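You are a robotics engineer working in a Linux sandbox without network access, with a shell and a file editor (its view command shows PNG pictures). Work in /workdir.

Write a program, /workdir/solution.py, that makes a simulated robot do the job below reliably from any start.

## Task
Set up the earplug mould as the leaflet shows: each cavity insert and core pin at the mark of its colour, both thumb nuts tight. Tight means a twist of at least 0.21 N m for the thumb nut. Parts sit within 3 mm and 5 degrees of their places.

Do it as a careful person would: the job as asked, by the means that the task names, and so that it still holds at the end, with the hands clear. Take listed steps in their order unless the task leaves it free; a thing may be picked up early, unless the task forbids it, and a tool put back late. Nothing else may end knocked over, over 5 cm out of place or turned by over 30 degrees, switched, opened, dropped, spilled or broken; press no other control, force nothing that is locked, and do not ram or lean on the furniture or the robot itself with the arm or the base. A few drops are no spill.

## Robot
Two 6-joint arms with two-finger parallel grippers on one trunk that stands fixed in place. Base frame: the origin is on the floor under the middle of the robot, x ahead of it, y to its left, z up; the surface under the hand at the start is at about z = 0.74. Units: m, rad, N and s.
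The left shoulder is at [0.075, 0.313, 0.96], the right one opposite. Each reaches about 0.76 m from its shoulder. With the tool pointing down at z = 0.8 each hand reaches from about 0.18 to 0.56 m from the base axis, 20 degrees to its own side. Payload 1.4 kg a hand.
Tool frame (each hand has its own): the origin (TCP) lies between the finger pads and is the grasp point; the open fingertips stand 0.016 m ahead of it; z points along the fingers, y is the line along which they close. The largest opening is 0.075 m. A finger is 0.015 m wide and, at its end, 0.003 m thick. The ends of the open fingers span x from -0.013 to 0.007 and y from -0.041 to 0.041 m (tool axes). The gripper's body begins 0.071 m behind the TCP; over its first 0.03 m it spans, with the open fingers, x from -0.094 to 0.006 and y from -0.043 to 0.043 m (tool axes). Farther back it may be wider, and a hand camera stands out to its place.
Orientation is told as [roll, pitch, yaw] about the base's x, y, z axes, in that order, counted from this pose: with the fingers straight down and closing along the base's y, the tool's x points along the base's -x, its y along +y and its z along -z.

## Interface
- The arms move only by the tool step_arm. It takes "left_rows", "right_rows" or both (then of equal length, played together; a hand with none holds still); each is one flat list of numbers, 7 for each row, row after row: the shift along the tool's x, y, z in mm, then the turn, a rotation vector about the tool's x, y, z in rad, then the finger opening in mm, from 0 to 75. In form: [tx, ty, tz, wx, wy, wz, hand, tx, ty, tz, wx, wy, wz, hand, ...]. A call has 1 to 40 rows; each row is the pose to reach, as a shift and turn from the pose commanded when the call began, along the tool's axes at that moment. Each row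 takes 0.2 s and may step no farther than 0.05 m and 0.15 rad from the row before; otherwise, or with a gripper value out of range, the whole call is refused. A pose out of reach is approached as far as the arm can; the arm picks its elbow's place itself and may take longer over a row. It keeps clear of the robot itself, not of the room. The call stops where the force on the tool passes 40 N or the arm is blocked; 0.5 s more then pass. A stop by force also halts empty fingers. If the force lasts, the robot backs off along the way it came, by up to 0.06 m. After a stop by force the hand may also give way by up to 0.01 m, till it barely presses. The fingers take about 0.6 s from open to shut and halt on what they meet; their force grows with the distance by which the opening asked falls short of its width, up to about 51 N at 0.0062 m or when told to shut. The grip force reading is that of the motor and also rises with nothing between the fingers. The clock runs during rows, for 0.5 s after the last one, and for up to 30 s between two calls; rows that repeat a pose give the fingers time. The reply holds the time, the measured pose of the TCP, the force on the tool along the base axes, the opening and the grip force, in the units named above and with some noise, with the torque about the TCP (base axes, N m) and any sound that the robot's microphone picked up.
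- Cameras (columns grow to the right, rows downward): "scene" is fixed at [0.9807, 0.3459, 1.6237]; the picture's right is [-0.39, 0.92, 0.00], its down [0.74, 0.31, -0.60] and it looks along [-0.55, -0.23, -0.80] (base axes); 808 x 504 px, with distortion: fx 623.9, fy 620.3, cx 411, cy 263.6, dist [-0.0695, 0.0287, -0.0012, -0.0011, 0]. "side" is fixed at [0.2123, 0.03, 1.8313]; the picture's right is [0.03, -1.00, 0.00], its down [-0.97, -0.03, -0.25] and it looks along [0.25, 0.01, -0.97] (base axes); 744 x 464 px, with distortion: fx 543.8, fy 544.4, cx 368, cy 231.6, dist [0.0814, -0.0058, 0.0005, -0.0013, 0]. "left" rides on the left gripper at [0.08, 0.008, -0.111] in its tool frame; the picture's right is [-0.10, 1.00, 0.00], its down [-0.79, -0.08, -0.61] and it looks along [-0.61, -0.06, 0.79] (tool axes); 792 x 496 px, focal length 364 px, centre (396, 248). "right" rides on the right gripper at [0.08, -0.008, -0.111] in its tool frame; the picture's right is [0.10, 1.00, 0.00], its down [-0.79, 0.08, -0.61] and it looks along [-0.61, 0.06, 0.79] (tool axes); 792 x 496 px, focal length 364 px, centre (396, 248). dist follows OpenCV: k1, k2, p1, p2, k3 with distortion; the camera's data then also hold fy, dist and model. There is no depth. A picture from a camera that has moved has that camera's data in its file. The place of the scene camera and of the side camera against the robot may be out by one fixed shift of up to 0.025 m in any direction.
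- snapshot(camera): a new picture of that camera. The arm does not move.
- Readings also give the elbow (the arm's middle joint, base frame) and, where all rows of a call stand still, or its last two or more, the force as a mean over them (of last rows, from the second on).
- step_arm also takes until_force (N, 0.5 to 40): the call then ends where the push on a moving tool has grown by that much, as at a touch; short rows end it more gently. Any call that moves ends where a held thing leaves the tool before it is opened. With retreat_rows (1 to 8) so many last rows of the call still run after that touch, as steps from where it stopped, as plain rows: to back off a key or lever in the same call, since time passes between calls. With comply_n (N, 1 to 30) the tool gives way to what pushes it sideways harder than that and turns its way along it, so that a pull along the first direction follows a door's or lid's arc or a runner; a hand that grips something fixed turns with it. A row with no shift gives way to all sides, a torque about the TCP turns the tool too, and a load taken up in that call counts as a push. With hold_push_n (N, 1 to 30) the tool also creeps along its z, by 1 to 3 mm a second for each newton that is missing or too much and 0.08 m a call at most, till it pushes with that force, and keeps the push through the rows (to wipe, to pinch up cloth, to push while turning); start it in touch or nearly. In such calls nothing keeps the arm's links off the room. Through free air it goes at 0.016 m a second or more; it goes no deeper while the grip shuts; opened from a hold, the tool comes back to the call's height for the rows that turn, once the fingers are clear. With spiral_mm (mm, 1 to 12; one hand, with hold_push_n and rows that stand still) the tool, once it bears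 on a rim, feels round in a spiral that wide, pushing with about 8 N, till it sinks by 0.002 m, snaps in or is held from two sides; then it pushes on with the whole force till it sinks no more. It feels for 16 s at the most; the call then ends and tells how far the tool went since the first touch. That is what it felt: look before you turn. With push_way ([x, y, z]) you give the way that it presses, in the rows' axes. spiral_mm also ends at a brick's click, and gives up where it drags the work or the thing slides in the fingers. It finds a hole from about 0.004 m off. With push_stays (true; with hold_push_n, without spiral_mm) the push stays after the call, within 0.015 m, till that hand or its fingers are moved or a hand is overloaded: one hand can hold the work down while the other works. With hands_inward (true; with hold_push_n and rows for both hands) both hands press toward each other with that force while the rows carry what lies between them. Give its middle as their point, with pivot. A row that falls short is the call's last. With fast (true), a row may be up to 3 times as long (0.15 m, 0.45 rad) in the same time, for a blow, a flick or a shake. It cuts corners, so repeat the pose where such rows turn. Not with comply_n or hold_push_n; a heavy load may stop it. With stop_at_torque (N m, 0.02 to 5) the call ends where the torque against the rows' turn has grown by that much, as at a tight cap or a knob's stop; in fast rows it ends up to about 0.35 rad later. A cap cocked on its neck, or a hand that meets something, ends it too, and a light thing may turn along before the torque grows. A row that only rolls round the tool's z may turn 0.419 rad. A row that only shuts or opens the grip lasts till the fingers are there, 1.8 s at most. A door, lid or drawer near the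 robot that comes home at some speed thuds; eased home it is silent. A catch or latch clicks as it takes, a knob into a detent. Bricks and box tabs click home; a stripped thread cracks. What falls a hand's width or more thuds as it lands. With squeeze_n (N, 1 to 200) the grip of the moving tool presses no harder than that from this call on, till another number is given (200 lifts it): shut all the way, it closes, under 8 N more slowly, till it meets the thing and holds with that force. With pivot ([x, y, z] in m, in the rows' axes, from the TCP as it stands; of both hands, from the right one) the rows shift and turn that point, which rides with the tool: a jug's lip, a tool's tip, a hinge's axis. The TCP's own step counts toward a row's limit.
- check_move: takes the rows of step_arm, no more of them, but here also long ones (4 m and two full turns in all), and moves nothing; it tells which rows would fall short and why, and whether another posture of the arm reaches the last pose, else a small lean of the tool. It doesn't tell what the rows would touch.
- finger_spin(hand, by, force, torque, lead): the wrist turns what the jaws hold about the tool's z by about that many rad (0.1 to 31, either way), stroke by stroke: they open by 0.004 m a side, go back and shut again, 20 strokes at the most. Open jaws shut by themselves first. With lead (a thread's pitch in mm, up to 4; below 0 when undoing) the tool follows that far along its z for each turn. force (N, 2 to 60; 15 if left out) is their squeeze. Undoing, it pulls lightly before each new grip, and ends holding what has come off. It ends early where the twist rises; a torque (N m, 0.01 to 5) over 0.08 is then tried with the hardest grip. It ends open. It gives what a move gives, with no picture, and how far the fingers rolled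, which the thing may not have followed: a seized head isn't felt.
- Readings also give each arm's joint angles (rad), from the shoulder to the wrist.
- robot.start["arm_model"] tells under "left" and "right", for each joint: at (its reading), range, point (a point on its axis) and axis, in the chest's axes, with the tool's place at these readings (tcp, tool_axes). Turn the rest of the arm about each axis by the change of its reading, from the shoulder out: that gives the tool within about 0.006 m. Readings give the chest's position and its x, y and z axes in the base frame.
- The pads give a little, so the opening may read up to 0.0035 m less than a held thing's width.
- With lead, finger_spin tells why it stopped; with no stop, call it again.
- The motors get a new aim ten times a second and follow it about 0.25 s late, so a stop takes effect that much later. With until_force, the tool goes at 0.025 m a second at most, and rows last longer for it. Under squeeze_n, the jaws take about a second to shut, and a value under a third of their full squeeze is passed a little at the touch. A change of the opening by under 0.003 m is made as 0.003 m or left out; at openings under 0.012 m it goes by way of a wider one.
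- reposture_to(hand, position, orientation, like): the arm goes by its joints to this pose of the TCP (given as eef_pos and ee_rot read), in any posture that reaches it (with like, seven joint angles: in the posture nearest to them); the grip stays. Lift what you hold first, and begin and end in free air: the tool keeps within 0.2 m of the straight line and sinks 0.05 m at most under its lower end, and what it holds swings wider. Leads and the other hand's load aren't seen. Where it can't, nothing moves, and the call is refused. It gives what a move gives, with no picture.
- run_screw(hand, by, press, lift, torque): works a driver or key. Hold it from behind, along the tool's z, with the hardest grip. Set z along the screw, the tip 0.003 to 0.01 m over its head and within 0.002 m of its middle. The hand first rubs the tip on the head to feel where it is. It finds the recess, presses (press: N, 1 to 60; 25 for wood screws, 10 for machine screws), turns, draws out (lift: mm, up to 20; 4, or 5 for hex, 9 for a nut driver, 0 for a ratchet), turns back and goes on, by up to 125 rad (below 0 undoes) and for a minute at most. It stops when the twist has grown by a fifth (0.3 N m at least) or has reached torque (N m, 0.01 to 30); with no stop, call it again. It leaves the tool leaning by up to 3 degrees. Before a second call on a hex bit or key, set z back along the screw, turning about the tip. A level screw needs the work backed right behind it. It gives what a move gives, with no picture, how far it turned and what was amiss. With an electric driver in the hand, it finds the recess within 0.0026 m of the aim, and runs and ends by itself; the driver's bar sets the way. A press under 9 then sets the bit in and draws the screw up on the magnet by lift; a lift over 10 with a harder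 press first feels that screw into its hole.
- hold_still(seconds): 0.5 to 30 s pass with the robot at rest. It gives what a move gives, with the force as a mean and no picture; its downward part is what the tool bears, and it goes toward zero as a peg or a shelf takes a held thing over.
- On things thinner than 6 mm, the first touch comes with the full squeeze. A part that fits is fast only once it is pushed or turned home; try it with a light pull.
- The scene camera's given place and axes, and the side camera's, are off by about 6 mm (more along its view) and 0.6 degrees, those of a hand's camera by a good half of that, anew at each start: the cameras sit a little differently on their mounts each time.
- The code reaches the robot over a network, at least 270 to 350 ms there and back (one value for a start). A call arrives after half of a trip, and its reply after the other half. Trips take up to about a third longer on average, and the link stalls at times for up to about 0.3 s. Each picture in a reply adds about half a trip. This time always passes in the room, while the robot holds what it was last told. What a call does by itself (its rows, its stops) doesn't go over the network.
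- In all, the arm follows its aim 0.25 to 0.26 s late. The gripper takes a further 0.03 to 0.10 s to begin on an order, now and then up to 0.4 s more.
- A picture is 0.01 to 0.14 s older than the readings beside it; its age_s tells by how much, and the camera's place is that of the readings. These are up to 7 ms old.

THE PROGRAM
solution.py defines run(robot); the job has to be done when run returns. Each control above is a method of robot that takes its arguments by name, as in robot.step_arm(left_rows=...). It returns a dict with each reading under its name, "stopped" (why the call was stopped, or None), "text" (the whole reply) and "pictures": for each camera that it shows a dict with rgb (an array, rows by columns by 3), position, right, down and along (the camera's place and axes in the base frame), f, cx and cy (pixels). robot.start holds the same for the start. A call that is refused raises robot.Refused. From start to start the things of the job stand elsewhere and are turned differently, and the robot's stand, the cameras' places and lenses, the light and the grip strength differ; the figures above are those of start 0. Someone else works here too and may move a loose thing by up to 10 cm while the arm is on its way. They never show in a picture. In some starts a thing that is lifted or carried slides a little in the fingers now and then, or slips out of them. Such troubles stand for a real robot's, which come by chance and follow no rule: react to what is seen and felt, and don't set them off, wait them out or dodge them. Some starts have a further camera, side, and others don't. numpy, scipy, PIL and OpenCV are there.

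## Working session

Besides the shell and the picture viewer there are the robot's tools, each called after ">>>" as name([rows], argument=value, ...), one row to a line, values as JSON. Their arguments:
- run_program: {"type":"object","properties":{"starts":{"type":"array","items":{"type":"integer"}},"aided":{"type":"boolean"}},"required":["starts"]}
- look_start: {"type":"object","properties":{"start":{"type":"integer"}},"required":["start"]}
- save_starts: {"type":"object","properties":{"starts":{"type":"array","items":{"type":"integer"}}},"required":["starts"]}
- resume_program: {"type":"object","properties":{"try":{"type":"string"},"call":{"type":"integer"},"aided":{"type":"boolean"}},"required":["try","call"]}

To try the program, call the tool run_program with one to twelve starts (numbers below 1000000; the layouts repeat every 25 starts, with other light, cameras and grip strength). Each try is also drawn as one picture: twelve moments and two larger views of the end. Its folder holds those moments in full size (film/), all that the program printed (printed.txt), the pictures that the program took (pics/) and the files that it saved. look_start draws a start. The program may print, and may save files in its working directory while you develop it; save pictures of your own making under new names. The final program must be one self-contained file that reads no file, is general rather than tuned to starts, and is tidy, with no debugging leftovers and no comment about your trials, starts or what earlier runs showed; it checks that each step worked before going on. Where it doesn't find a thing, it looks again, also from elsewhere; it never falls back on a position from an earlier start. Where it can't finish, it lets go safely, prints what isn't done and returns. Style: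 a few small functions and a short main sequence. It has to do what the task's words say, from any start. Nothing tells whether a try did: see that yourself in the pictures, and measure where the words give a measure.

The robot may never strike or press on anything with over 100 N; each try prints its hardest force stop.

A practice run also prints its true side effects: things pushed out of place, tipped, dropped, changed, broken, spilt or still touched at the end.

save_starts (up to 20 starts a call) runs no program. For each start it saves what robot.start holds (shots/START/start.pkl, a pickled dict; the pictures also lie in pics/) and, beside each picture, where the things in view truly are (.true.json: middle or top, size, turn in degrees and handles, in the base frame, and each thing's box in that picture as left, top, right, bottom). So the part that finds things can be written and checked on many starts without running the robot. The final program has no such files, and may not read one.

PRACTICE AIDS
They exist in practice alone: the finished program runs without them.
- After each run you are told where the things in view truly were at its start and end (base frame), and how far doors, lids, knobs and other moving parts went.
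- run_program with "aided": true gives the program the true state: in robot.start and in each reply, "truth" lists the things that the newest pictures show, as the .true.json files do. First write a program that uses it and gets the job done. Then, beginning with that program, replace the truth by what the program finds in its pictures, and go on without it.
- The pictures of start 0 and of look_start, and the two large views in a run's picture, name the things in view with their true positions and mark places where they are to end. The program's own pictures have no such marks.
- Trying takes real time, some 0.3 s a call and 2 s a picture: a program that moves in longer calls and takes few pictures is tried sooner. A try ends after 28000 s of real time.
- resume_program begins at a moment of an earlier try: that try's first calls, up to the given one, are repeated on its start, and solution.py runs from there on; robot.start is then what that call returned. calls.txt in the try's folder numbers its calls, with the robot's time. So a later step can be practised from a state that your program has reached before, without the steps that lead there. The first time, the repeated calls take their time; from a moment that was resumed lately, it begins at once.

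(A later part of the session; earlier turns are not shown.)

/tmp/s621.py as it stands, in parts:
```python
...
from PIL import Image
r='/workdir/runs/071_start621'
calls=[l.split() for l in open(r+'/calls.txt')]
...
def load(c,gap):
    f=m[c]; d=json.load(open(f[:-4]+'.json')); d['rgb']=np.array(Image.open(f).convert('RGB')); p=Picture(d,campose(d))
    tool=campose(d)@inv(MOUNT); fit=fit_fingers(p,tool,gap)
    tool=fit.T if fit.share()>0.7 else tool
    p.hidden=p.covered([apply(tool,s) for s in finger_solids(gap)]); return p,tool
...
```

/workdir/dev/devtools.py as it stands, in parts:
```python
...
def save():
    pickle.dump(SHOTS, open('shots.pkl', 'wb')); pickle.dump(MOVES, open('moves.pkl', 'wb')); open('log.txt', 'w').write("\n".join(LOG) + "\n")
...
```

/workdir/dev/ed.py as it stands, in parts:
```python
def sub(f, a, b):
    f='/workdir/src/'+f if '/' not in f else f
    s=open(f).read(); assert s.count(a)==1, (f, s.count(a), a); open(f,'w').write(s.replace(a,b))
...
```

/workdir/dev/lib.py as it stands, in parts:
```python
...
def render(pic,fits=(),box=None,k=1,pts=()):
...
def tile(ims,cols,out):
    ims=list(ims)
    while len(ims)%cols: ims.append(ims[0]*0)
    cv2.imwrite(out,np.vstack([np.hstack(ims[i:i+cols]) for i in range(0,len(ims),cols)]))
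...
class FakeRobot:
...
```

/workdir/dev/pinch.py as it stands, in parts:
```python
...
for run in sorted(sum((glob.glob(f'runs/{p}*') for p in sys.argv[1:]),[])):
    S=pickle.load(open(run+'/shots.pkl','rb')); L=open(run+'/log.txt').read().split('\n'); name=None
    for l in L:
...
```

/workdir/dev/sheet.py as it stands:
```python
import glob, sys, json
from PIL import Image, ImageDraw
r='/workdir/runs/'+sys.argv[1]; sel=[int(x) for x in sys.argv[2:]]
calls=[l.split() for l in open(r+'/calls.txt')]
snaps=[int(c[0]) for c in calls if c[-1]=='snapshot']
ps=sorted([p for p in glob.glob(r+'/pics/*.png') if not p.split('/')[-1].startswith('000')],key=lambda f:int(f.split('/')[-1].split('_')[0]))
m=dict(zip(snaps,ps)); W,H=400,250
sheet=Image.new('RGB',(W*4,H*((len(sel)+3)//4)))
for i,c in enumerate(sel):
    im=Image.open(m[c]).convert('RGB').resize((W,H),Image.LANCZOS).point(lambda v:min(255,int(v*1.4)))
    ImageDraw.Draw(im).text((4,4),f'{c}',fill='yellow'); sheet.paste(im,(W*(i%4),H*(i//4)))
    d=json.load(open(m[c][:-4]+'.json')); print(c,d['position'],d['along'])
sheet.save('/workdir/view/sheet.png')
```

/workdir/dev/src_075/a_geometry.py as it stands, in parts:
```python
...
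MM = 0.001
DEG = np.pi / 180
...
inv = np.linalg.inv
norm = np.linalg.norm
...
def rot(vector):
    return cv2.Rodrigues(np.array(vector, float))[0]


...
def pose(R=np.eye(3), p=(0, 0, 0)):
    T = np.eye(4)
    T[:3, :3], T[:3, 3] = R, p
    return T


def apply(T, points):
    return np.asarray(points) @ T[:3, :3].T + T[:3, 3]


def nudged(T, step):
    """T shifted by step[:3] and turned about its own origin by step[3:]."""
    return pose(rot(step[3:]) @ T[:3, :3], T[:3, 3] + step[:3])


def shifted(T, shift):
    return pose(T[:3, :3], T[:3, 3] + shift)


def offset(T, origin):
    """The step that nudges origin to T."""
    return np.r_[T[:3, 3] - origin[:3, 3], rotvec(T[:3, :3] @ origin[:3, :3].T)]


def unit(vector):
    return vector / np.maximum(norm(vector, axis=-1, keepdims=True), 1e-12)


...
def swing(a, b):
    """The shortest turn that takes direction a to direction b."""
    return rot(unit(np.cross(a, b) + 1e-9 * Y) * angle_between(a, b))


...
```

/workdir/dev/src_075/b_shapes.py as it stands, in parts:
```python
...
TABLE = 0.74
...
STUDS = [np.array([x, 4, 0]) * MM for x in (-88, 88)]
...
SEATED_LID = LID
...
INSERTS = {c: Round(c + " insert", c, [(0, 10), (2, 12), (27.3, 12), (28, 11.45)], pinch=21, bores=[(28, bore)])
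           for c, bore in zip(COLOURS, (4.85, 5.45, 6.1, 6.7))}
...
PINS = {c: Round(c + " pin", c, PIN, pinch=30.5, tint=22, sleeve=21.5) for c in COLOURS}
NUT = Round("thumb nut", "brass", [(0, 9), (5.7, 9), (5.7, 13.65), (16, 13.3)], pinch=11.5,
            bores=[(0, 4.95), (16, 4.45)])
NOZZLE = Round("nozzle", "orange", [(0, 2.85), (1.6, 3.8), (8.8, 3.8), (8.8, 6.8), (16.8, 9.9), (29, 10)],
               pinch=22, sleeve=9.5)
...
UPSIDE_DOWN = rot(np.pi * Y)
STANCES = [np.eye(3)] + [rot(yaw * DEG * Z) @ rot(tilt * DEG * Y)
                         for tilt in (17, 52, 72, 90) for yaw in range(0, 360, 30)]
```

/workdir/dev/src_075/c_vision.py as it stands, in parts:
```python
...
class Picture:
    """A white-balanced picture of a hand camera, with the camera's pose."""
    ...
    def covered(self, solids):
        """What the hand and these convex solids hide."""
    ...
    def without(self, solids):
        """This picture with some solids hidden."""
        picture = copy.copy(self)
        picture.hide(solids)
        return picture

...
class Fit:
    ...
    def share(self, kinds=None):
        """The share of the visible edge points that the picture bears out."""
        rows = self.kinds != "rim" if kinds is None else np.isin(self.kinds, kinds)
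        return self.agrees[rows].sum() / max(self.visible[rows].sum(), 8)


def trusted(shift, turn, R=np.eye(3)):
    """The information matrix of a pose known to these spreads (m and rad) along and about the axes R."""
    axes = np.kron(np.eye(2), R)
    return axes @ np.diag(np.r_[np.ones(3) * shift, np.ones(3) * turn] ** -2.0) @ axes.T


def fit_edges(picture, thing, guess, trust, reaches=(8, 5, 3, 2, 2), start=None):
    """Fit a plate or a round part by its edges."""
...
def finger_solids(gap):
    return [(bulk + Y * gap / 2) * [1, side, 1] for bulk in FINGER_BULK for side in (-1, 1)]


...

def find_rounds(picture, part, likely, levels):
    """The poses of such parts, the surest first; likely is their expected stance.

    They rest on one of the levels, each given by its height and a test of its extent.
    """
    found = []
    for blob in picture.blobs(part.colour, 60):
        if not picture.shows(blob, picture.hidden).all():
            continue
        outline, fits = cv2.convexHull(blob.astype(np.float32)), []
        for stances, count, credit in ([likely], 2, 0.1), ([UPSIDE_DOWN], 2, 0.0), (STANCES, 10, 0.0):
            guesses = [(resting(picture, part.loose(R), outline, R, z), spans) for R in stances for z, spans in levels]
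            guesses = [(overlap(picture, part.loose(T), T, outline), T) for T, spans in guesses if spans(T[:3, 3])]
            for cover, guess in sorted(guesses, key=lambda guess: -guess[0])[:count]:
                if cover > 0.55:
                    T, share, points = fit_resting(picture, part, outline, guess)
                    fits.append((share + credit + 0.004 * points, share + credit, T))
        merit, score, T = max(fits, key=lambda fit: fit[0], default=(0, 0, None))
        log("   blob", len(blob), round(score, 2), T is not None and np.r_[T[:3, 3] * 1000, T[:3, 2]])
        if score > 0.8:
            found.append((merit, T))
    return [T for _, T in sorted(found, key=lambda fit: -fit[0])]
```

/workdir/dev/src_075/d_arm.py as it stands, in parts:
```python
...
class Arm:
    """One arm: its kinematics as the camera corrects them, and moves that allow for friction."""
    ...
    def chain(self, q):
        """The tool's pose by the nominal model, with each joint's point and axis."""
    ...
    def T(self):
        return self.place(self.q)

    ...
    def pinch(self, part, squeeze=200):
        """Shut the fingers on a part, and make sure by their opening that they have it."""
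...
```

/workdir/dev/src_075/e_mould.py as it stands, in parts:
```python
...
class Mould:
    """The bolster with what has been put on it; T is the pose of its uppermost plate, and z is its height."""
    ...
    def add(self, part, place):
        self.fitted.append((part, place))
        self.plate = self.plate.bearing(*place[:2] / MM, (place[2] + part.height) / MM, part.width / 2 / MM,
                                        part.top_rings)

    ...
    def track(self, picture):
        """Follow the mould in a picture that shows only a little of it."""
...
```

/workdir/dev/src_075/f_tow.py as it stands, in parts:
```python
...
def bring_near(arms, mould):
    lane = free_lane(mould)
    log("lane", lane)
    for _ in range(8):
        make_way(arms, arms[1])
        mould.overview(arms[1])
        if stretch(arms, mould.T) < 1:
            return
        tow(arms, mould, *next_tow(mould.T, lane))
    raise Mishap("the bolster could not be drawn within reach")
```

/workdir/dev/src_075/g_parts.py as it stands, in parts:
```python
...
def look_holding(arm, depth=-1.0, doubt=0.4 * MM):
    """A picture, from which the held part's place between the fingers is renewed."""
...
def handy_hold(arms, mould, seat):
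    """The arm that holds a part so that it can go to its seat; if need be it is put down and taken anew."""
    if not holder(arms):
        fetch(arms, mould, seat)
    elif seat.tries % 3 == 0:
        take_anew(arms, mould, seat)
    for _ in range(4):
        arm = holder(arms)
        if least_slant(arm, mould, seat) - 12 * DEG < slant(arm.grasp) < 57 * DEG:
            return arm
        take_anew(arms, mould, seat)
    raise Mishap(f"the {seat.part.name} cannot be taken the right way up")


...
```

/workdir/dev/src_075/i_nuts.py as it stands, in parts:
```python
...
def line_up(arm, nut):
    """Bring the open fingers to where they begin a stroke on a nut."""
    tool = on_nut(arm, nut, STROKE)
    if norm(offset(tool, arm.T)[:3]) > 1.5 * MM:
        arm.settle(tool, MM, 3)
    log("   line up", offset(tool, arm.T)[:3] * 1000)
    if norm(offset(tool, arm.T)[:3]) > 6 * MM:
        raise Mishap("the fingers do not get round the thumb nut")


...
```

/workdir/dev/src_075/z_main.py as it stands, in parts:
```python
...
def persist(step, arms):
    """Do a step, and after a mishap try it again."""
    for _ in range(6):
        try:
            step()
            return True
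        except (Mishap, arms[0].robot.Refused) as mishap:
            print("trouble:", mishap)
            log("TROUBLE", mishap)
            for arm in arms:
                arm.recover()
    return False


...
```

View /workdir/view/sheet.png

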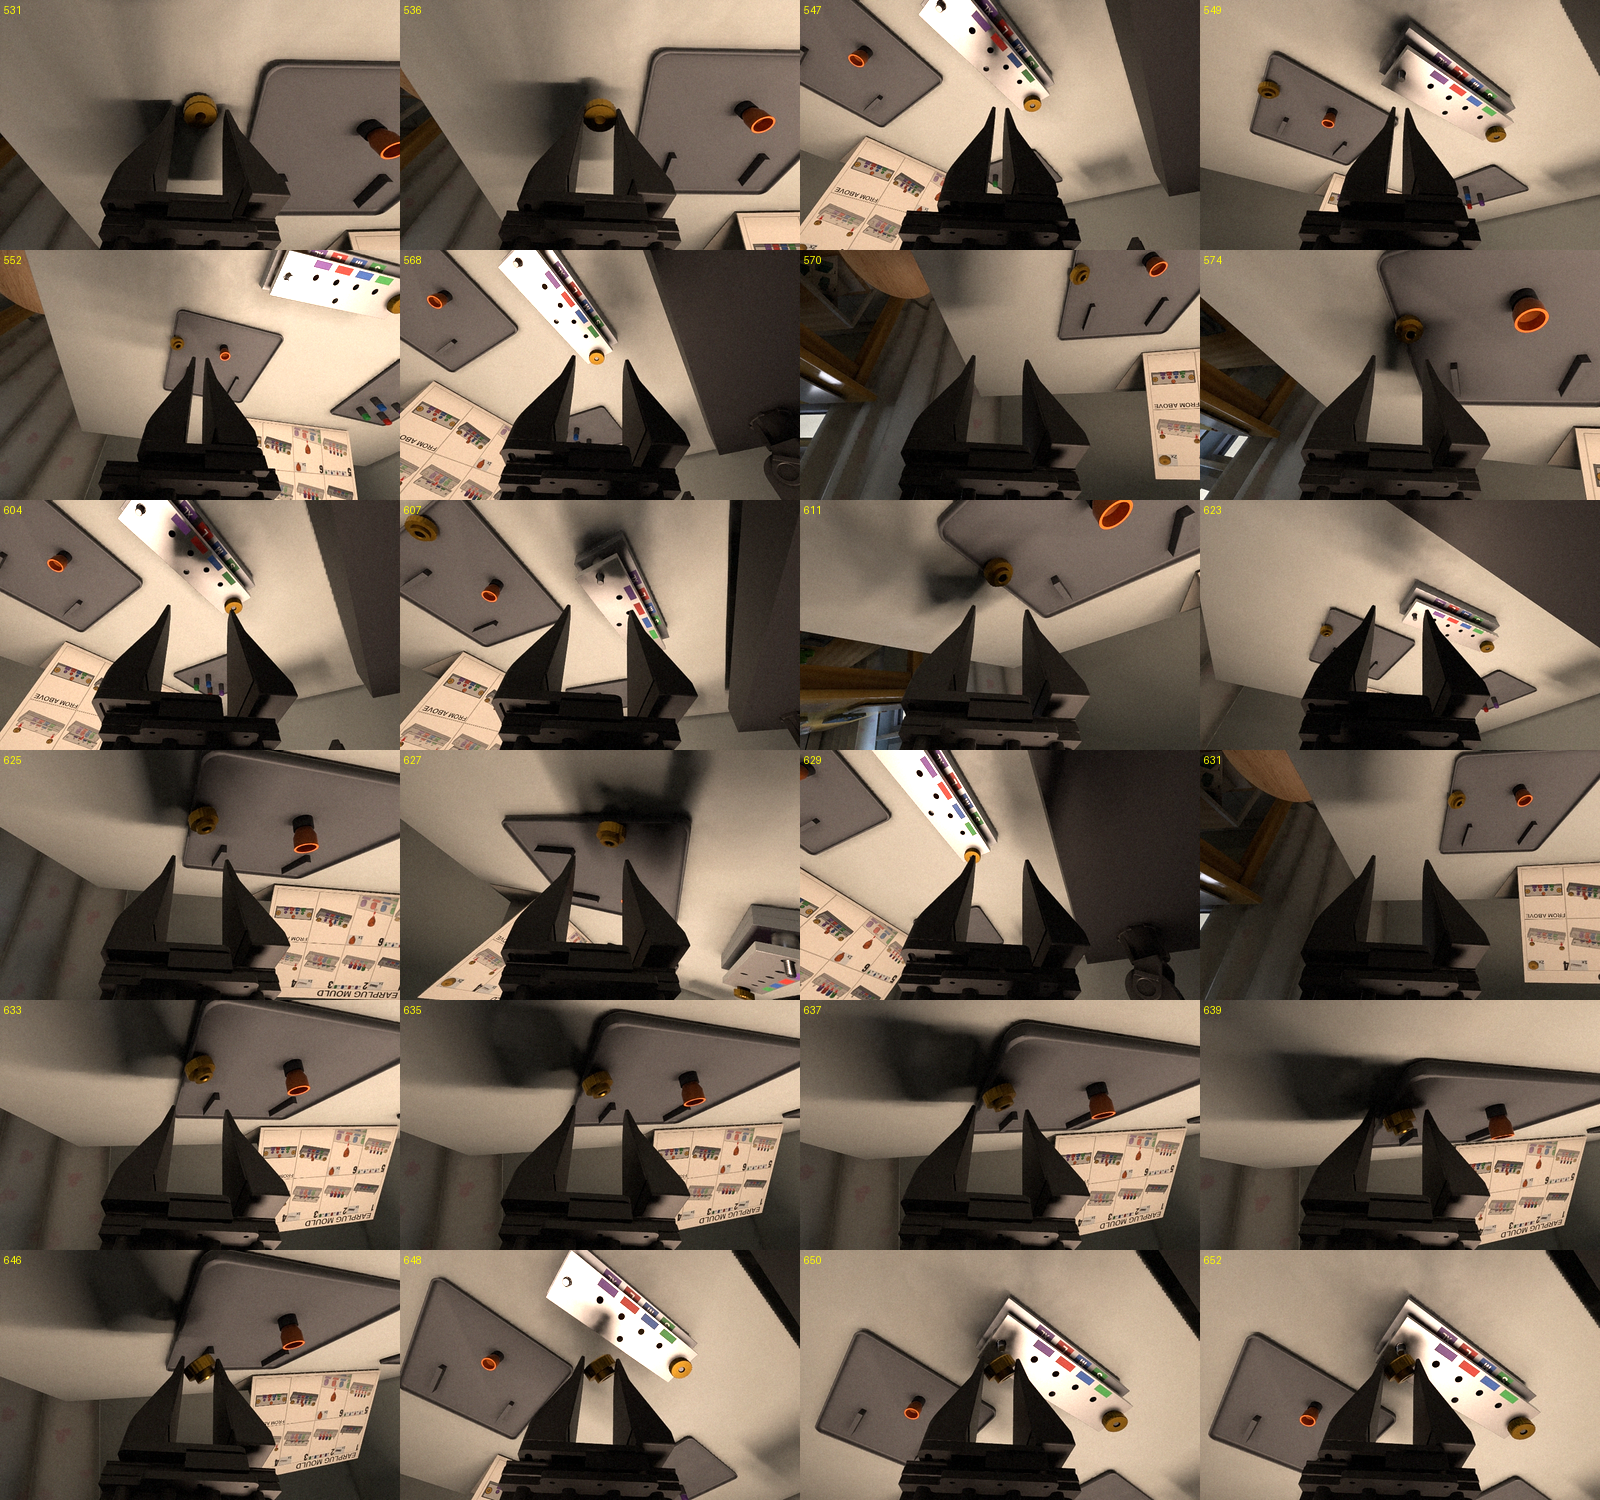

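```bash
cd /workdir; python3 dev/sheet.py 075_start716 654 665 716 726 728 795 805 881 891 897 899 901 903 905 913 915 921 923 929 933 941 948 952 958 > /tmp/o.txt; python3 - <<'EOT'
from PIL import Image
im=Image.open('/workdir/view/sheet.png'); im.resize((1280,1200),Image.LANCZOS).save('/workdir/view/sheet.png')
EOT
```

```text
(no output)
```

View /workdir/view/sheet.png

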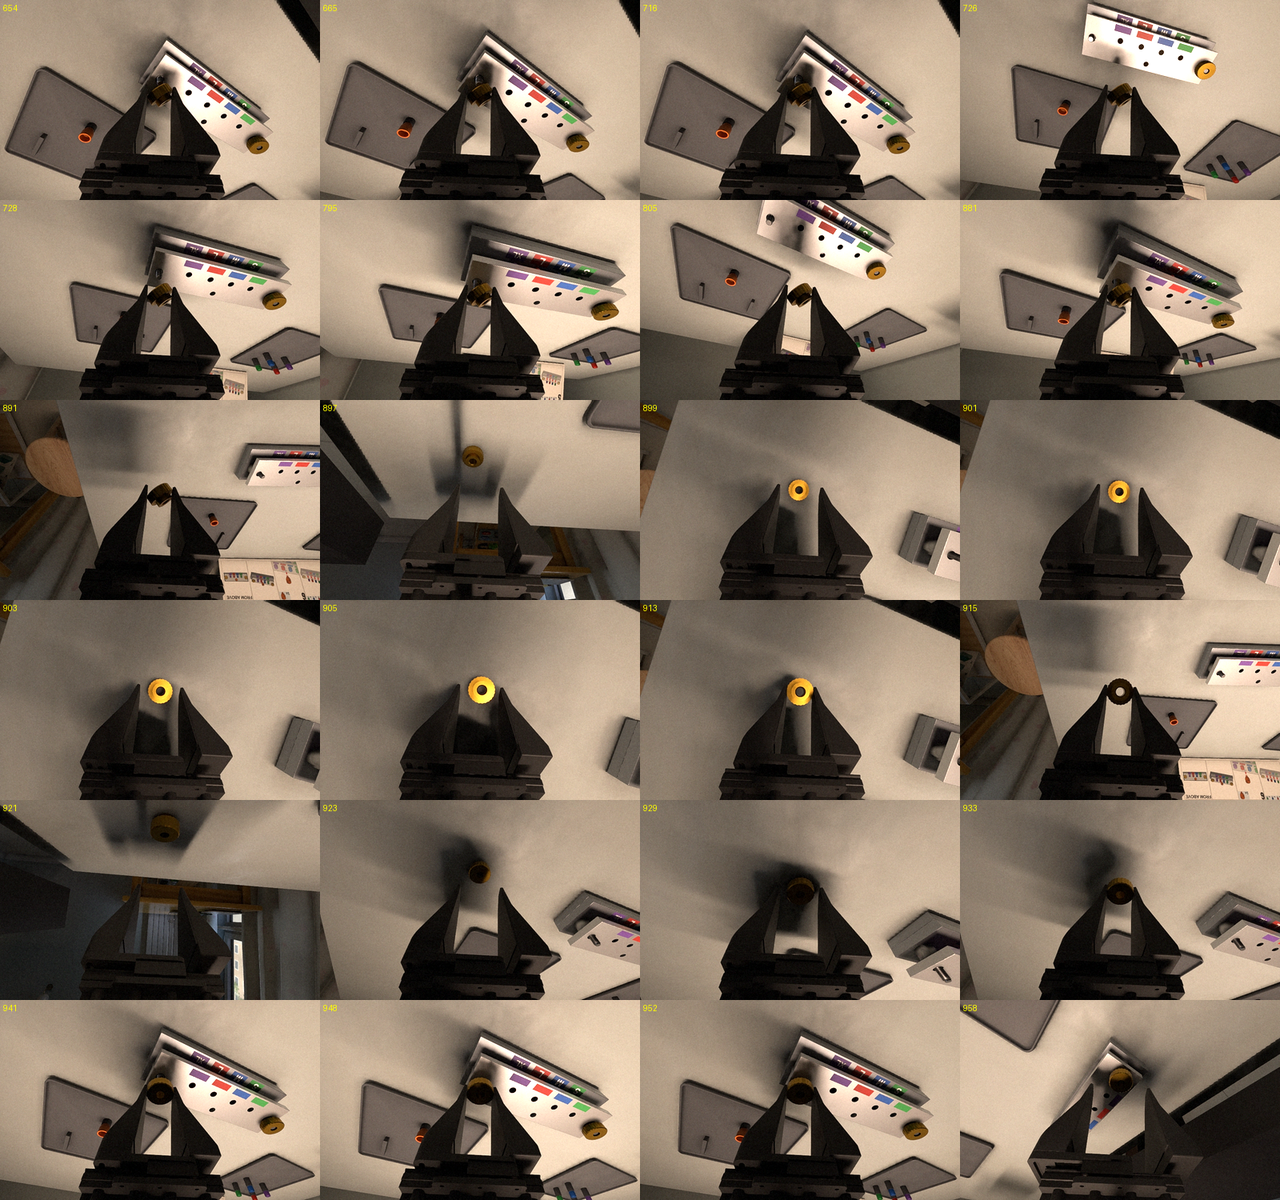

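```bash
cd /workdir; python3 - <<'EOT'
import glob,re,numpy as np,collections
S=collections.defaultdict(list)
for f in sorted(glob.glob('runs/0[5-7]*/log.txt')):
    name=None
    for l in open(f):
        if 'STEP' in l: name=l.split('STEP')[1].split('call')[0].split()[-1]
        m=re.search(r'   held \[.*\] ([\d.]+)',l)
        if m: S[name].append((float(m.group(1)),f,l.split()[0]))
for k,v in S.items():
    a=np.array([x[0] for x in v]); print(k,len(a),np.percentile(a,[0,0.5,2,10,50]).round(2),[(x[1][5:17],x[2],x[0]) for x in v if x[0]<0.5][:8])
EOT
cat > /tmp/s716.py <<'EOT'
exec(open('/tmp/s621.py').read().split("T0=")[0].replace('071_start621','075_start716'))
def log(*a): print(*a)
lv=[(TABLE+0.004,on_bench)]
def trial(tag):
    for c in (552,570,574,611,625,627,631,633,635):
        p,tool=load(c,0.041 if c>560 else 0.008)
        f=find_rounds(p,NUT,np.eye(3),lv)
        print(tag,c,[(np.round(T[:3,3]*1000),np.round(T[:3,2],2)) for T in f])
def log(*a): pass
trial('old')
STANCES += [rot(yaw*DEG*Z)@rot(160*DEG*Y) for yaw in range(0,360,30)]
trial('new')
EOT
python3 /tmp/s716.py
```

```text
lid 201 [0.45 0.59 0.61 0.72 0.82] [('055_start115', '[86]', 0.45)]
nut 560 [0.73 0.77 0.83 0.88 0.95] []
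insert 1129 [0.7  0.77 0.81 0.87 0.94] []
pin 1120 [0.67 0.77 0.8  0.89 0.97] []
nozzle 316 [0.76 0.78 0.79 0.86 0.95] []
None 51 [0.71 0.71 0.71 0.73 0.76] []
old 552 [(array([ 487., -264.,  754.]), array([-0.56,  0.04,  0.82]))]
old 570 [(array([ 504., -266.,  750.]), array([-0.08,  0.24,  0.97]))]
old 574 [(array([ 492., -258.,  745.]), array([-0.41, -0.34,  0.85]))]
old 611 [(array([ 490., -271.,  749.]), array([-0.08,  0.33,  0.94]))]
old 625 []
old 627 []
old 631 [(array([ 506., -261.,  754.]), array([-0.6 , -0.26,  0.76]))]
old 633 []
old 635 []
new 552 []
new 570 [(array([ 504., -260.,  769.]), array([ 0.02, -0.29, -0.96]))]
new 574 [(array([ 488., -259.,  764.]), array([ 0.02, -0.33, -0.95]))]
new 611 [(array([ 490., -271.,  749.]), array([-0.08,  0.33,  0.94]))]
new 625 []
new 627 [(array([ 480., -250.,  764.]), array([ 0.  , -0.27, -0.96]))]
new 631 [(array([ 501., -261.,  771.]), array([ 0.01, -0.28, -0.96]))]
new 633 []
new 635 []
```

```bash
cd /workdir; cat > /tmp/s716b.py <<'EOT'
exec(open('/tmp/s621.py').read().split("T0=")[0].replace('071_start621','075_start716'))
def log(*a): print(*a)
class A: pass
for calls_,sl in (((646,648,650,652,654),-6.5),((933,935,937,939,941),None)):
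  a=A(); a.held=NUT; a.grasp=None
  for c in calls_:
    p,tool=load(c,0.0265); a.T=tool; a.look=lambda: p
    if a.grasp is None:
        p2,t2=load(calls_[-1],0.0265); axis=unit((t2[:3,:3].T@Z)*[1,0,1]); a.grasp=pose(swing(Z,axis),np.array([0,0,0.012])-axis*NUT.pinch[2]); d=2*MM
    look_holding(a,doubt=d); d=0.4*MM
EOT
python3 /tmp/s716b.py
```

```text
   loose 0.56 0.58
   loose 0.56 0.6
   held [ 0.13  -0.066  0.616  0.055 -0.095  0.007] 0.56
   loose 0.65 0.61
   loose 0.65 0.61
   held [ 0.18  -0.258  0.104 -0.009 -0.024 -0.001] 0.65
   loose 0.65 0.63
   loose 0.65 0.55
   held [ 0.089  0.027  0.044 -0.025 -0.163 -0.003] 0.65
   loose 0.61 0.57
   loose 0.61 0.59
   held [-0.037  0.312 -0.118  0.103  0.038  0.013] 0.61
   loose 0.71 0.62
   loose 0.71 0.7
   held [ 0.068  0.232 -0.167  0.045 -0.015  0.006] 0.71
   held [ 0.606  0.115  0.574  0.068 -0.2   -0.004] 1.0
   held [-0.087  0.055  0.102  0.112 -0.038 -0.006] 1.0
   held [ 0.064 -0.05   0.179  0.06   0.096 -0.003] 1.0
   held [-0.211  0.041 -0.141  0.056 -0.079 -0.003] 0.97
   held [ 0.026 -0.066 -0.1    0.041 -0.187 -0.003] 0.97
```

```bash
cd /workdir; grep -n reposture runs/075_start720/calls.txt; n=$(grep reposture runs/075_start720/calls.txt | head -1 | cut -d' ' -f1); awk -v n=$n '$1>n-45 && $1<n+25{printf "%s:%s ", $1,substr($4,1,4)}' runs/075_start720/calls.txt
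```

```text
563:563 1104.5 s reposture_to
567:567 1110.8 s reposture_to
519:snap 520:step 521:step 522:step 523:snap 524:step 525:snap 526:step 527:snap 528:step 529:snap 530:step 531:snap 532:step 533:step 534:step 535:step 536:step 537:step 538:snap 539:step 540:step 541:step 542:snap 543:step 544:step 545:step 546:snap 547:step 548:snap 549:step 550:step 551:step 552:snap 553:step 554:step 555:step 556:snap 557:step 558:step 559:step 560:step 561:step 562:step 563:repo 564:step 565:step 566:step 567:repo 568:step 569:snap 570:step 571:snap 572:snap 573:step 574:snap 575:step 576:step 577:snap 578:step 579:snap 580:step 581:step 582:step 583:step 584:step 585:step 586:step 587:step 
```

```bash
cd /workdir; python3 dev/sheet.py 075_start720 542 546 548 552 556 574 577 579
```

```text
542 [0.2269, -0.1345, 0.9267] [0.51, 0.4354, -0.7418]
546 [0.226, -0.1357, 0.9704] [0.5176, 0.4346, -0.7371]
548 [0.3528, -0.1316, 0.9556] [-0.475, 0.4302, -0.7677]
552 [0.3569, -0.1344, 0.9442] [-0.4677, 0.435, -0.7694]
556 [0.3577, -0.1363, 0.9248] [-0.4656, 0.4373, -0.7694]
574 [0.3576, -0.1339, 0.9561] [-0.4721, 0.4268, -0.7713]
577 [0.3577, -0.1364, 0.9452] [-0.4635, 0.439, -0.7698]
579 [0.357, -0.1368, 0.9255] [-0.466, 0.4363, -0.7697]
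```

View /workdir/view/sheet.png

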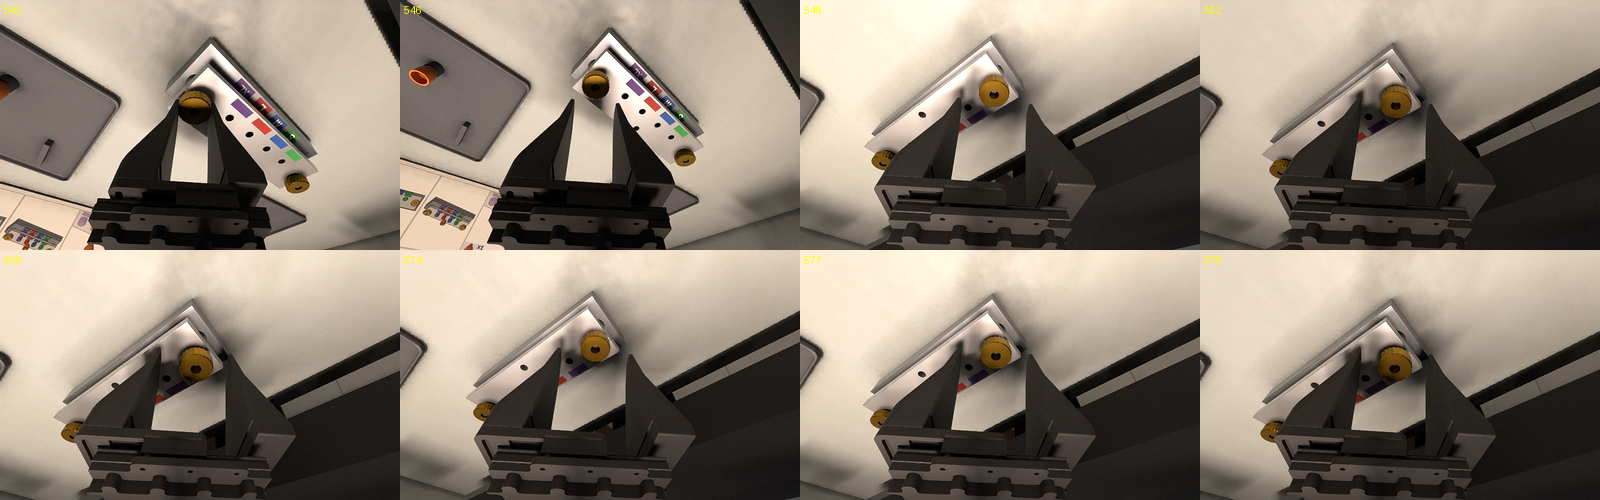

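```bash
cd /workdir; cat > /tmp/s720.py <<'EOT'
exec(open('/tmp/s621.py').read().split("T0=")[0].replace('071_start621','075_start720'))
T0=pose(rot(-94*DEG*Z),(0.304,0.004,0.792))
col=np.vstack([NUT.body+STUDS[1]*X,NUT.body+STUDS[1]*X+Z*0.014])
mo=Mould(); mo.plate=SEATED_LID; mo.add(NUT,STUDS[0]*X); plate=mo.plate
def best_fit(p,T0):
    best=None
    for dx,dy,dz in itertools.product((-18,-12,-6,0,6,12,18),(-18,-12,-6,0,6,12,18),(-8,0,8)):
        g=shifted(T0,np.array([dx,dy,dz])*MM); q=p.without([apply(g,col)])
        f=fit_edges(q,plate,g,trusted(8*MM,3*DEG),(12,8,5,3,2,2))
        if best is None or f.agrees.sum()>best.agrees.sum(): best=f
    return best
rng=np.random.default_rng(0); ims=[]
for c in (548,552,556,579):
    p,tool=load(c,.0555); b=best_fit(p,T0); T0=b.T
    nut=apply(b.T,STUDS[1]*X+Z*0.012)
    print(c,round(b.share(),2),b.agrees.sum(),b.visible.sum(),'in tool',apply(inv(tool),nut)*1000)
    ims.append(render(p,[b],(120,40,600,380),0.83))
    out=[]
    for k in range(30):
        mo.T=nudged(b.T,rng.normal(size=6)*np.r_[[1.2*MM]*3,[0.4*DEG]*3]); mo.z=b.T[2,3]; mo.trust=inv(inv(b.trust)+inv(trusted(0.6*MM,0.4*DEG)))
        e0=norm(apply(mo.T,STUDS[1]*X+Z*0.012)-nut)
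        ok=mo.track(p.without([apply(mo.T,col)]))
        out.append((round(e0*1000,1),round(norm(apply(mo.T,STUDS[1]*X+Z*0.012)-nut)*1000,1),int(ok)))
    print(sorted(out,key=lambda o:-o[1])[:8])
tile(ims,4,'/workdir/view/sheet.png')
EOT
python3 /tmp/s720.py
```

```text
548 1.0 103 105 in tool [ 1.248 -1.705 45.503]
[(np.float64(3.5), np.float64(3.0), 1), (np.float64(2.2), np.float64(2.9), 1), (np.float64(3.1), np.float64(2.7), 1), (np.float64(2.8), np.float64(2.7), 1), (np.float64(3.6), np.float64(2.7), 1), (np.float64(2.3), np.float64(2.7), 1), (np.float64(1.3), np.float64(2.5), 1), (np.float64(0.2), np.float64(2.5), 1)]
552 1.0 102 102 in tool [-2.91   0.445 33.422]
[(np.float64(3.5), np.float64(2.5), 1), (np.float64(1.3), np.float64(2.3), 1), (np.float64(2.7), np.float64(2.3), 1), (np.float64(2.1), np.float64(2.2), 1), (np.float64(1.9), np.float64(1.9), 1), (np.float64(1.1), np.float64(1.7), 1), (np.float64(3.2), np.float64(1.6), 1), (np.float64(1.5), np.float64(1.5), 1)]
556 0.67 88 125 in tool [4.083 1.055 3.839]
[(np.float64(3.5), np.float64(4.5), 1), (np.float64(2.2), np.float64(3.8), 1), (np.float64(3.0), np.float64(3.4), 1), (np.float64(2.8), np.float64(3.2), 1), (np.float64(2.5), np.float64(2.6), 1), (np.float64(1.8), np.float64(2.0), 1), (np.float64(3.6), np.float64(1.9), 1), (np.float64(2.6), np.float64(1.7), 1)]
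579 0.81 88 105 in tool [-5.64  -4.14  18.524]
[(np.float64(4.0), np.float64(7.9), 1), (np.float64(1.5), np.float64(5.2), 1), (np.float64(3.1), np.float64(4.2), 1), (np.float64(2.7), np.float64(3.3), 1), (np.float64(1.7), np.float64(3.3), 1), (np.float64(2.5), np.float64(2.5), 1), (np.float64(2.3), np.float64(2.4), 1), (np.float64(1.2), np.float64(2.1), 1)]
```

View /workdir/view/sheet.png

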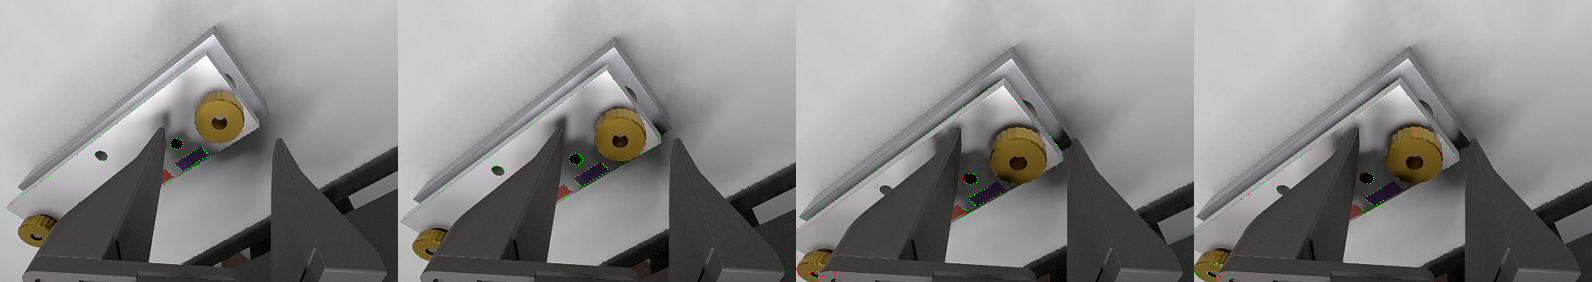

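```bash
cd /workdir; python3 - <<'EOT'
import glob,re,numpy as np
n=0;rows=[]
for f in sorted(glob.glob('runs/0[5-7]*/log.txt')):
    L=open(f).read().split('\n'); step=None
    for i,l in enumerate(L):
        if 'STEP' in l: step=l.split('STEP')[1].split('call')[0].strip()
        if ' track ' in l: n+=1
        if 'narrow' in l:
            a,b=map(float,l.split()[-2:]); m=re.search(r'\[\s*([-\d. e+]+)\] ([\d.]+) (\d+)',L[i+1].split('track')[1]); d=np.array(m.group(1).split(),float)
            rows.append((f[5:17],l.split()[0],step,a,b,round(np.linalg.norm(d[:3]),1),round(np.linalg.norm(d[3:]),1),int(m.group(3))))
print(n,len(rows),sum(r[4]>r[3]+0.05 for r in rows))
for r in rows:
    if r[4]>r[3]+0.05: print(*r)
EOT
```

```text
4193 264 116
055_start104 [17] bring_near 0.17 0.97 4.4 0.5 308
055_start104 [24] bring_near 0.39 0.92 3.7 0.7 241
055_start104 [46] fit_part blue insert 0.51 0.86 2.7 0.3 202
055_start104 [72] fit_part purple insert 0.09 0.82 3.7 0.6 151
055_start104 [77] fit_part purple insert 0.79 0.86 0.9 0.3 157
055_start104 [114] fit_nut thumb nut 0.1 0.95 3.0 0.8 63
055_start104 [193] fit_part purple pin 0.31 0.94 2.7 0.1 146
055_start108 [43] fit_part blue insert 0.38 0.83 3.4 0.3 155
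055_start108 [44] fit_part blue insert 0.69 0.85 2.9 0.3 161
055_start108 [137] fit_nut thumb nut 0.79 0.99 2.5 0.4 164
055_start108 [187] fit_part purple pin 0.42 0.95 3.4 0.5 190
055_start108 [192] fit_part purple pin 0.5 0.9 2.8 0.2 157
055_start109 [21] bring_near 0.61 0.89 3.5 0.5 162
055_start109 [50] fit_part blue insert 0.29 0.92 3.1 0.4 185
055_start109 [63] fit_part red insert 0.49 0.94 3.7 0.5 208
055_start109 [76] fit_part purple insert 0.31 0.87 4.3 0.7 214
055_start109 [154] fit_part green pin 0.2 0.98 2.7 0.6 140
055_start109 [167] fit_part blue pin 0.74 0.92 2.5 0.5 219
055_start112 [24] bring_near 0.46 0.95 2.8 0.6 139
055_start112 [48] fit_part blue insert 0.39 0.95 2.6 0.4 150
055_start112 [108] fit_nut thumb nut 0.71 0.83 0.8 0.7 37
055_start112 [110] fit_nut thumb nut 0.56 0.72 0.6 0.3 35
055_start112 [112] fit_nut thumb nut 0.37 0.58 2.2 1.1 36
055_start112 [113] fit_nut thumb nut 0.5 0.65 2.0 1.3 33
055_start112 [143] fit_nut thumb nut 0.41 1.0 2.6 0.3 63
055_start112 [152] fit_part green pin 0.58 0.96 2.1 0.4 162
055_start112 [209] fit_part nozzle 0.78 0.89 2.2 0.4 257
055_start115 [23] bring_near 0.27 0.87 3.7 0.3 284
055_start115 [25] bring_near 0.43 0.92 3.3 0.5 277
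055_start115 [47] fit_part blue insert 0.3 0.91 4.0 0.5 145
055_start115 [74] fit_part purple insert 0.69 0.89 3.4 0.5 151
055_start115 [153] fit_part green pin 0.4 0.92 2.6 0.6 223
055_start117 [116] fit_nut thumb nut 0.74 0.85 0.4 0.7 41
055_start117 [127] fit_nut thumb nut 0.52 0.98 2.6 0.6 137
055_start122 [18] bring_near 0.36 0.94 4.2 0.7 301
055_start122 [153] fit_part green pin 0.26 0.96 4.9 0.6 176
055_start122 [180] fit_part red pin 0.47 0.91 4.7 1.2 259
055_start123 [50] fit_part blue insert 0.36 0.97 2.9 0.4 142
055_start123 [63] fit_part red insert 0.51 0.98 3.0 0.5 134
055_start123 [144] fit_nut thumb nut 0.72 0.81 3.4 0.5 78
055_start123 [168] fit_part blue pin 0.3 0.97 3.3 0.3 156
057_start100 [78] fit_part purple insert 0.25 0.82 2.7 0.7 149
057_start100 [196] fit_part purple pin 0.63 0.89 2.1 0.3 123
057_start100 [212] fit_part nozzle 0.53 0.64 1.0 1.4 108
057_start101 [176] fit_part red pin 0.48 0.77 2.3 0.2 189
057_start102 [22] bring_near 0.3 0.92 4.5 0.6 208
057_start102 [52] fit_part blue insert 0.27 0.93 3.4 0.6 144
057_start102 [78] fit_part purple insert 0.69 0.87 3.2 0.3 207
057_start102 [168] fit_part green pin 0.38 0.93 2.2 0.3 138
057_start102 [181] fit_part blue pin 0.8 0.96 2.6 0.1 166
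057_start103 [17] bring_near 0.39 0.9 4.4 0.6 263
057_start103 [74] fit_part purple insert 0.29 0.9 2.9 0.1 160
057_start103 [87] fit_lid lid 0.29 0.9 3.0 0.6 160
057_start103 [96] fit_nut thumb nut 0.49 0.99 3.8 0.5 144
057_start105 [57] fit_part blue insert 0.37 0.81 3.4 0.6 152
057_start105 [72] fit_part red insert 0.49 0.81 2.8 1.1 188
057_start105 [130] fit_nut thumb nut 0.77 0.9 1.5 1.7 56
057_start105 [134] fit_nut thumb nut 0.76 0.89 0.4 0.4 58
057_start105 [200] fit_part red pin 0.21 0.83 4.4 1.4 238
057_start106 [20] bring_near 0.33 0.95 3.7 0.5 255
057_start106 [44] fit_part blue insert 0.18 0.96 3.2 0.4 155
057_start106 [57] fit_part red insert 0.34 0.92 3.1 0.4 148
057_start106 [112] fit_nut thumb nut 0.68 0.76 1.4 0.7 43
057_start106 [113] fit_nut thumb nut 0.77 0.89 2.1 1.1 37
057_start106 [116] fit_nut thumb nut 0.67 0.79 1.1 0.5 42
057_start106 [157] fit_part green pin 0.34 0.97 3.5 0.9 179
057_start106 [184] fit_part red pin 0.68 0.82 3.3 0.5 190
057_start106 [187] fit_part red pin 0.71 0.8 1.4 0.4 169
057_start106 [198] fit_part purple pin 0.43 0.91 5.0 1.1 262
057_start107 [40] fit_part blue insert 0.8 0.86 2.6 0.4 167
057_start107 [53] fit_part red insert 0.53 0.89 2.5 0.4 175
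057_start107 [88] fit_nut thumb nut 0.21 0.97 3.8 0.3 247
057_start107 [116] fit_nut thumb nut 0.43 0.97 3.0 0.5 219
057_start110 [18] bring_near 0.54 0.95 3.5 0.5 205
057_start110 [50] fit_part blue insert 0.44 0.82 2.4 0.4 141
057_start110 [125] fit_nut thumb nut 0.46 1.0 2.4 0.5 157
057_start110 [157] fit_part green pin 0.41 0.95 2.8 0.5 171
057_start111 [63] fit_part red insert 0.46 0.89 2.6 0.5 195
057_start111 [76] fit_part purple insert 0.36 0.95 3.0 0.4 158
057_start111 [89] fit_lid lid 0.44 0.87 3.4 0.9 159
057_start111 [98] fit_nut thumb nut 0.42 1.0 2.8 0.2 155
057_start111 [182] fit_part red pin 0.66 0.91 2.4 0.6 180
057_start111 [195] fit_part purple pin 0.23 0.94 2.8 0.5 130
057_start113 [92] fit_nut thumb nut 0.53 0.99 2.6 0.5 220
057_start113 [111] fit_nut thumb nut 0.25 1.0 4.1 0.5 110
057_start113 [148] fit_part green pin 0.27 0.95 2.9 0.1 168
063_start311 [18] bring_near 0.32 0.95 4.2 0.7 218
063_start311 [48] fit_part blue insert 0.27 0.9 3.4 0.6 228
063_start311 [61] fit_part red insert 0.57 0.94 2.8 0.4 197
063_start311 [74] fit_part purple insert 0.38 0.88 3.1 0.3 149
063_start311 [87] fit_lid lid 0.52 0.92 3.3 0.5 186
063_start311 [96] fit_nut thumb nut 0.18 1.0 3.3 0.2 149
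063_start311 [147] fit_nut thumb nut 0.51 1.0 2.6 0.6 92
063_start311 [196] fit_part purple pin 0.32 0.89 2.6 0.5 127
063_start311 [210] fit_part nozzle 0.64 0.89 3.3 0.7 247
063_start311 [215] fit_part nozzle 0.46 0.63 3.7 2.1 129
063_start311 [218] fit_part nozzle 0.71 0.78 5.5 1.0 130
067_start301 [44] fit_part blue insert 0.64 0.97 2.2 0.3 191
067_start301 [102] fit_nut thumb nut 0.66 0.73 1.1 0.8 51
067_start301 [107] fit_nut thumb nut 0.64 0.7 0.4 0.7 54
067_start301 [149] fit_nut thumb nut 0.27 0.93 3.0 0.4 69
067_start301 [170] fit_part blue pin 0.71 0.95 2.5 0.6 273
067_start401 [17] bring_near 0.74 0.95 3.2 0.4 285
069_start502 [20] bring_near 0.27 0.85 4.1 0.5 273
069_start502 [23] bring_near 0.39 0.85 2.8 0.3 281
069_start502 [52] fit_part blue insert 0.6 0.95 2.8 0.6 150
069_start502 [83] fit_part purple insert 0.79 0.85 1.8 0.8 220
069_start502 [157] fit_part green pin 0.33 0.92 3.2 0.5 167
069_start502 [186] fit_part red pin 0.5 0.91 3.4 0.4 264
069_start514 [48] fit_part blue insert 0.28 0.95 2.6 0.5 133
069_start514 [154] fit_part green pin 0.13 0.93 5.7 0.4 158
069_start514 [181] fit_part red pin 0.2 0.87 3.9 1.5 255
073_start621 [24] bring_near 0.34 0.94 3.9 0.7 262
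073_start621 [48] fit_part blue insert 0.35 0.96 3.2 0.5 174
073_start621 [61] fit_part red insert 0.6 0.9 2.9 0.4 202
073_start621 [74] fit_part purple insert 0.62 0.92 3.3 0.5 216
```

```bash
cd /workdir; cat > /tmp/mv2.py <<'EOT'
exec(open('/workdir/dev/lib.py').read())
R=FakeRobot(0); A={s:Arm(R,s) for s in ('left','right')}
rows=[]
for f in sorted(glob.glob('runs/0[5-7]*/moves.pkl')):
    for i,m in enumerate(pickle.load(open(f,'rb'))):
        if not m['free'] or m['held']: continue
        a=A[m['side']]; g=a.chain(m['path'][-1])[0]; b=a.chain(m['before'])[0]; e=a.chain(m['q'])[0]
        d=norm((g-b)[:3,3])
        if d<0.008 and g[2,3]>0.80 and g[2,2]<-0.99 and m['side']=='right': rows.append((norm((g-e)[:3,3])*1000,d*1000,f[5:17],i,np.round((m['path'][-1]-m['before'])*1000,1),np.round((m['path'][-1]-m['q'])*1000,1),m['way']))
e=np.array([r[0] for r in rows]); print(len(e),np.percentile(e,[50,90,99,99.9,100]))
for r in sorted(rows,key=lambda r:-r[0])[:10]: print(*[round(x,1) if isinstance(x,float) else x for x in r])
EOT
python3 /tmp/mv2.py; for c in 552 556; do :; done; sed -n '549,564p' runs/075_start720/calls.txt
```

```text
1188 [1.471 3.072 5.334 6.55  6.936]
6.9 1.5 069_start502 233 [-1.6 -1.2 -1.9 -0.2  0.6 -2.9] [-1.5 -1.1 17.7 -0.2  0.6 -1.9] [-1.  0. -1.  0.  0. -1.]
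6.6 2.6 069_start514 156 [4.1 2.8 2.6 4.8 4.3 0.5] [ -1.  -14.3  -8.3   2.4  -2.3   1.9] [1. 1. 1. 1. 1. 0.]
6.3 3.3 069_start514 160 [ 6.3 -6.  -2.9 -0.8  1.2  6.2] [ 3.4  0.1 15.3 -0.8  2.5  1.5] [ 1. -1. -1.  0.  0.  1.]
6.2 4.5 053_start63/ 166 [ 1.3 -8.1 -2.7 -4.9  4.8  0.2] [ 1.3 12.3  6.4 -0.  -0.8 -0.2] [ 0. -1. -1. -1.  1.  0.]
6.1 5.2 054_start79/ 214 [-4.  -5.7 -7.  -3.1  0.3 -0.6] [ 0.9  1.1  8.8  9.1 -1.  -0.1] [-1. -1. -1. -1.  0.  0.]
6.0 3.2 054_start79/ 212 [  0.5 -11.    1.1  -1.6  -0.1  -0.5] [ 0.5 15.3  1.5  4.9 -1.6 -0.5] [ 0. -1.  0. -1.  0.  0.]
5.9 2.3 053_start70/ 182 [-4.1 -3.8 -0.7 -1.7  2.5 -0.4] [-2.8 18.3  0.3 -0.2 -0.8 -0.4] [-1. -1.  0. -1.  1.  0.]
5.9 1.8 057_start111 154 [ 2.8 -1.1 -2.3 -0.1  0.7  1.6] [-1.6 -1.1 15.7 -2.4  0.7  0.2] [ 1.  0. -1.  0.  0.  1.]
5.8 2.5 067_start401 146 [ 1.7 -7.7  0.9  8.4 -0.9  0.1] [ 1.6 17.   0.9 -2.1 -0.9  0.3] [ 1. -1.  0.  1.  0.  0.]
5.8 1.8 055_start115 134 [-0.6 -2.9 -1.7 -1.   1.8  0.4] [-0.6  9.3  7.8 -1.   0.6 -0.1] [ 0. -1. -1.  0.  1.  0.]
549 1083.7 s step_arm
550 1085.4 s step_arm
551 1087.1 s step_arm
552 1087.4 s snapshot
553 1089.8 s step_arm
554 1091.4 s step_arm
555 1093.1 s step_arm
556 1093.4 s snapshot
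557 1095.4 s step_arm
558 1097.0 s step_arm
559 1098.7 s step_arm
560 1100.2 s step_arm
561 1101.8 s step_arm
562 1103.5 s step_arm
563 1104.5 s reposture_to
564 1106.0 s step_arm
```

```bash
cd /workdir; cat > /tmp/p.py <<'EOT'
exec(open('/workdir/dev/ed.py').read())
sub('i_nuts.py','> 6 * MM:','> 9 * MM:')
sub('g_parts.py','elif seat.tries % 3 == 0:','elif seat.tries % 2:')
sub('z_main.py','for _ in range(6):','for _ in range(8):')
EOT
python3 /tmp/p.py
cat > /tmp/st.py <<'EOT'
exec(open('/workdir/dev/lib.py').read())
import re
from PIL import Image
from multiprocessing import Pool
named={p.name:p for p in [*INSERTS.values(),*PINS.values(),NUT,NOZZLE]}
src=open('/workdir/src/c_vision.py').read(); a=src.index('def find_rounds')
new=src[a:].replace('def find_rounds','def find_new').replace('([UPSIDE_DOWN], 2, 0.0),','([UPSIDE_DOWN], 2, 0.0), (LEANT, 3, -0.05),')
LEANT=[rot(yaw*DEG*Z)@rot(163*DEG*Y) for yaw in range(0,360,30)]
exec(new)
def job(r):
    out=[]
    try: S=pickle.load(open(r+'/shots.pkl','rb'))
    except Exception: return out
    ps=sorted([p for p in glob.glob(r+'/pics/*.png') if not p.split('/')[-1].startswith('000')],key=lambda f:int(f.split('/')[-1].split('_')[0]))
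    if len(ps)!=len(S): return [(r,'count',len(ps),len(S))]
    part=None; seen=set()
    for l in open(r+'/log.txt'):
        if 'STEP' in l: part=named.get(' '.join(l.split('STEP')[1].split('call')[0].split()[1:]))
        if '   blob' in l and part:
            i=int(l[1:l.index(']')])
            if i in seen: continue
            seen.add(i); s=S[i]; d=json.load(open(ps[i][:-4]+'.json')); d['rgb']=np.array(Image.open(ps[i]).convert('RGB'))
            p=Picture(d,s['camera']); p.hidden=p.covered([apply(s['T'],x) for x in finger_solids(s['opening'])])
            lv=[(TABLE+0.004,on_bench)]
            o,n=find_rounds(p,part,np.eye(3),lv),find_new(p,part,np.eye(3),lv)
            same=len(o)==len(n) and all(norm(offset(x,y))<1e-6 for x,y in zip(o,n))
            out.append((r,i,part.name,same,[np.round(T[:3,2],2) for T in o],[np.round(T[:3,2],2) for T in n]))
    return out
runs=[f[:-8] for f in sorted(glob.glob('/workdir/runs/0[5-7]*/log.txt'))]
with Pool(8) as P: res=sum(P.map(job,runs),[])
print(len(runs),len(res))
for x in res:
    if x[1]=='count' or not x[3]: print(x[0][14:],*x[1:])
EOT
nproc; OMP_NUM_THREADS=1 timeout 560 python3 /tmp/st.py
```

```text
2
48 1097
050_start60 count 19 18
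051_start60 count 24 23
052_start59 count 116 115
054_start83 275 purple pin False [array([-0.,  0., -1.])] [array([-0.02,  0.01, -1.  ])]
056_start123 count 15 14
058_start102 count 28 27
059_start102 count 14 13
060_start102 count 24 23
074_start621 count 53 52
```

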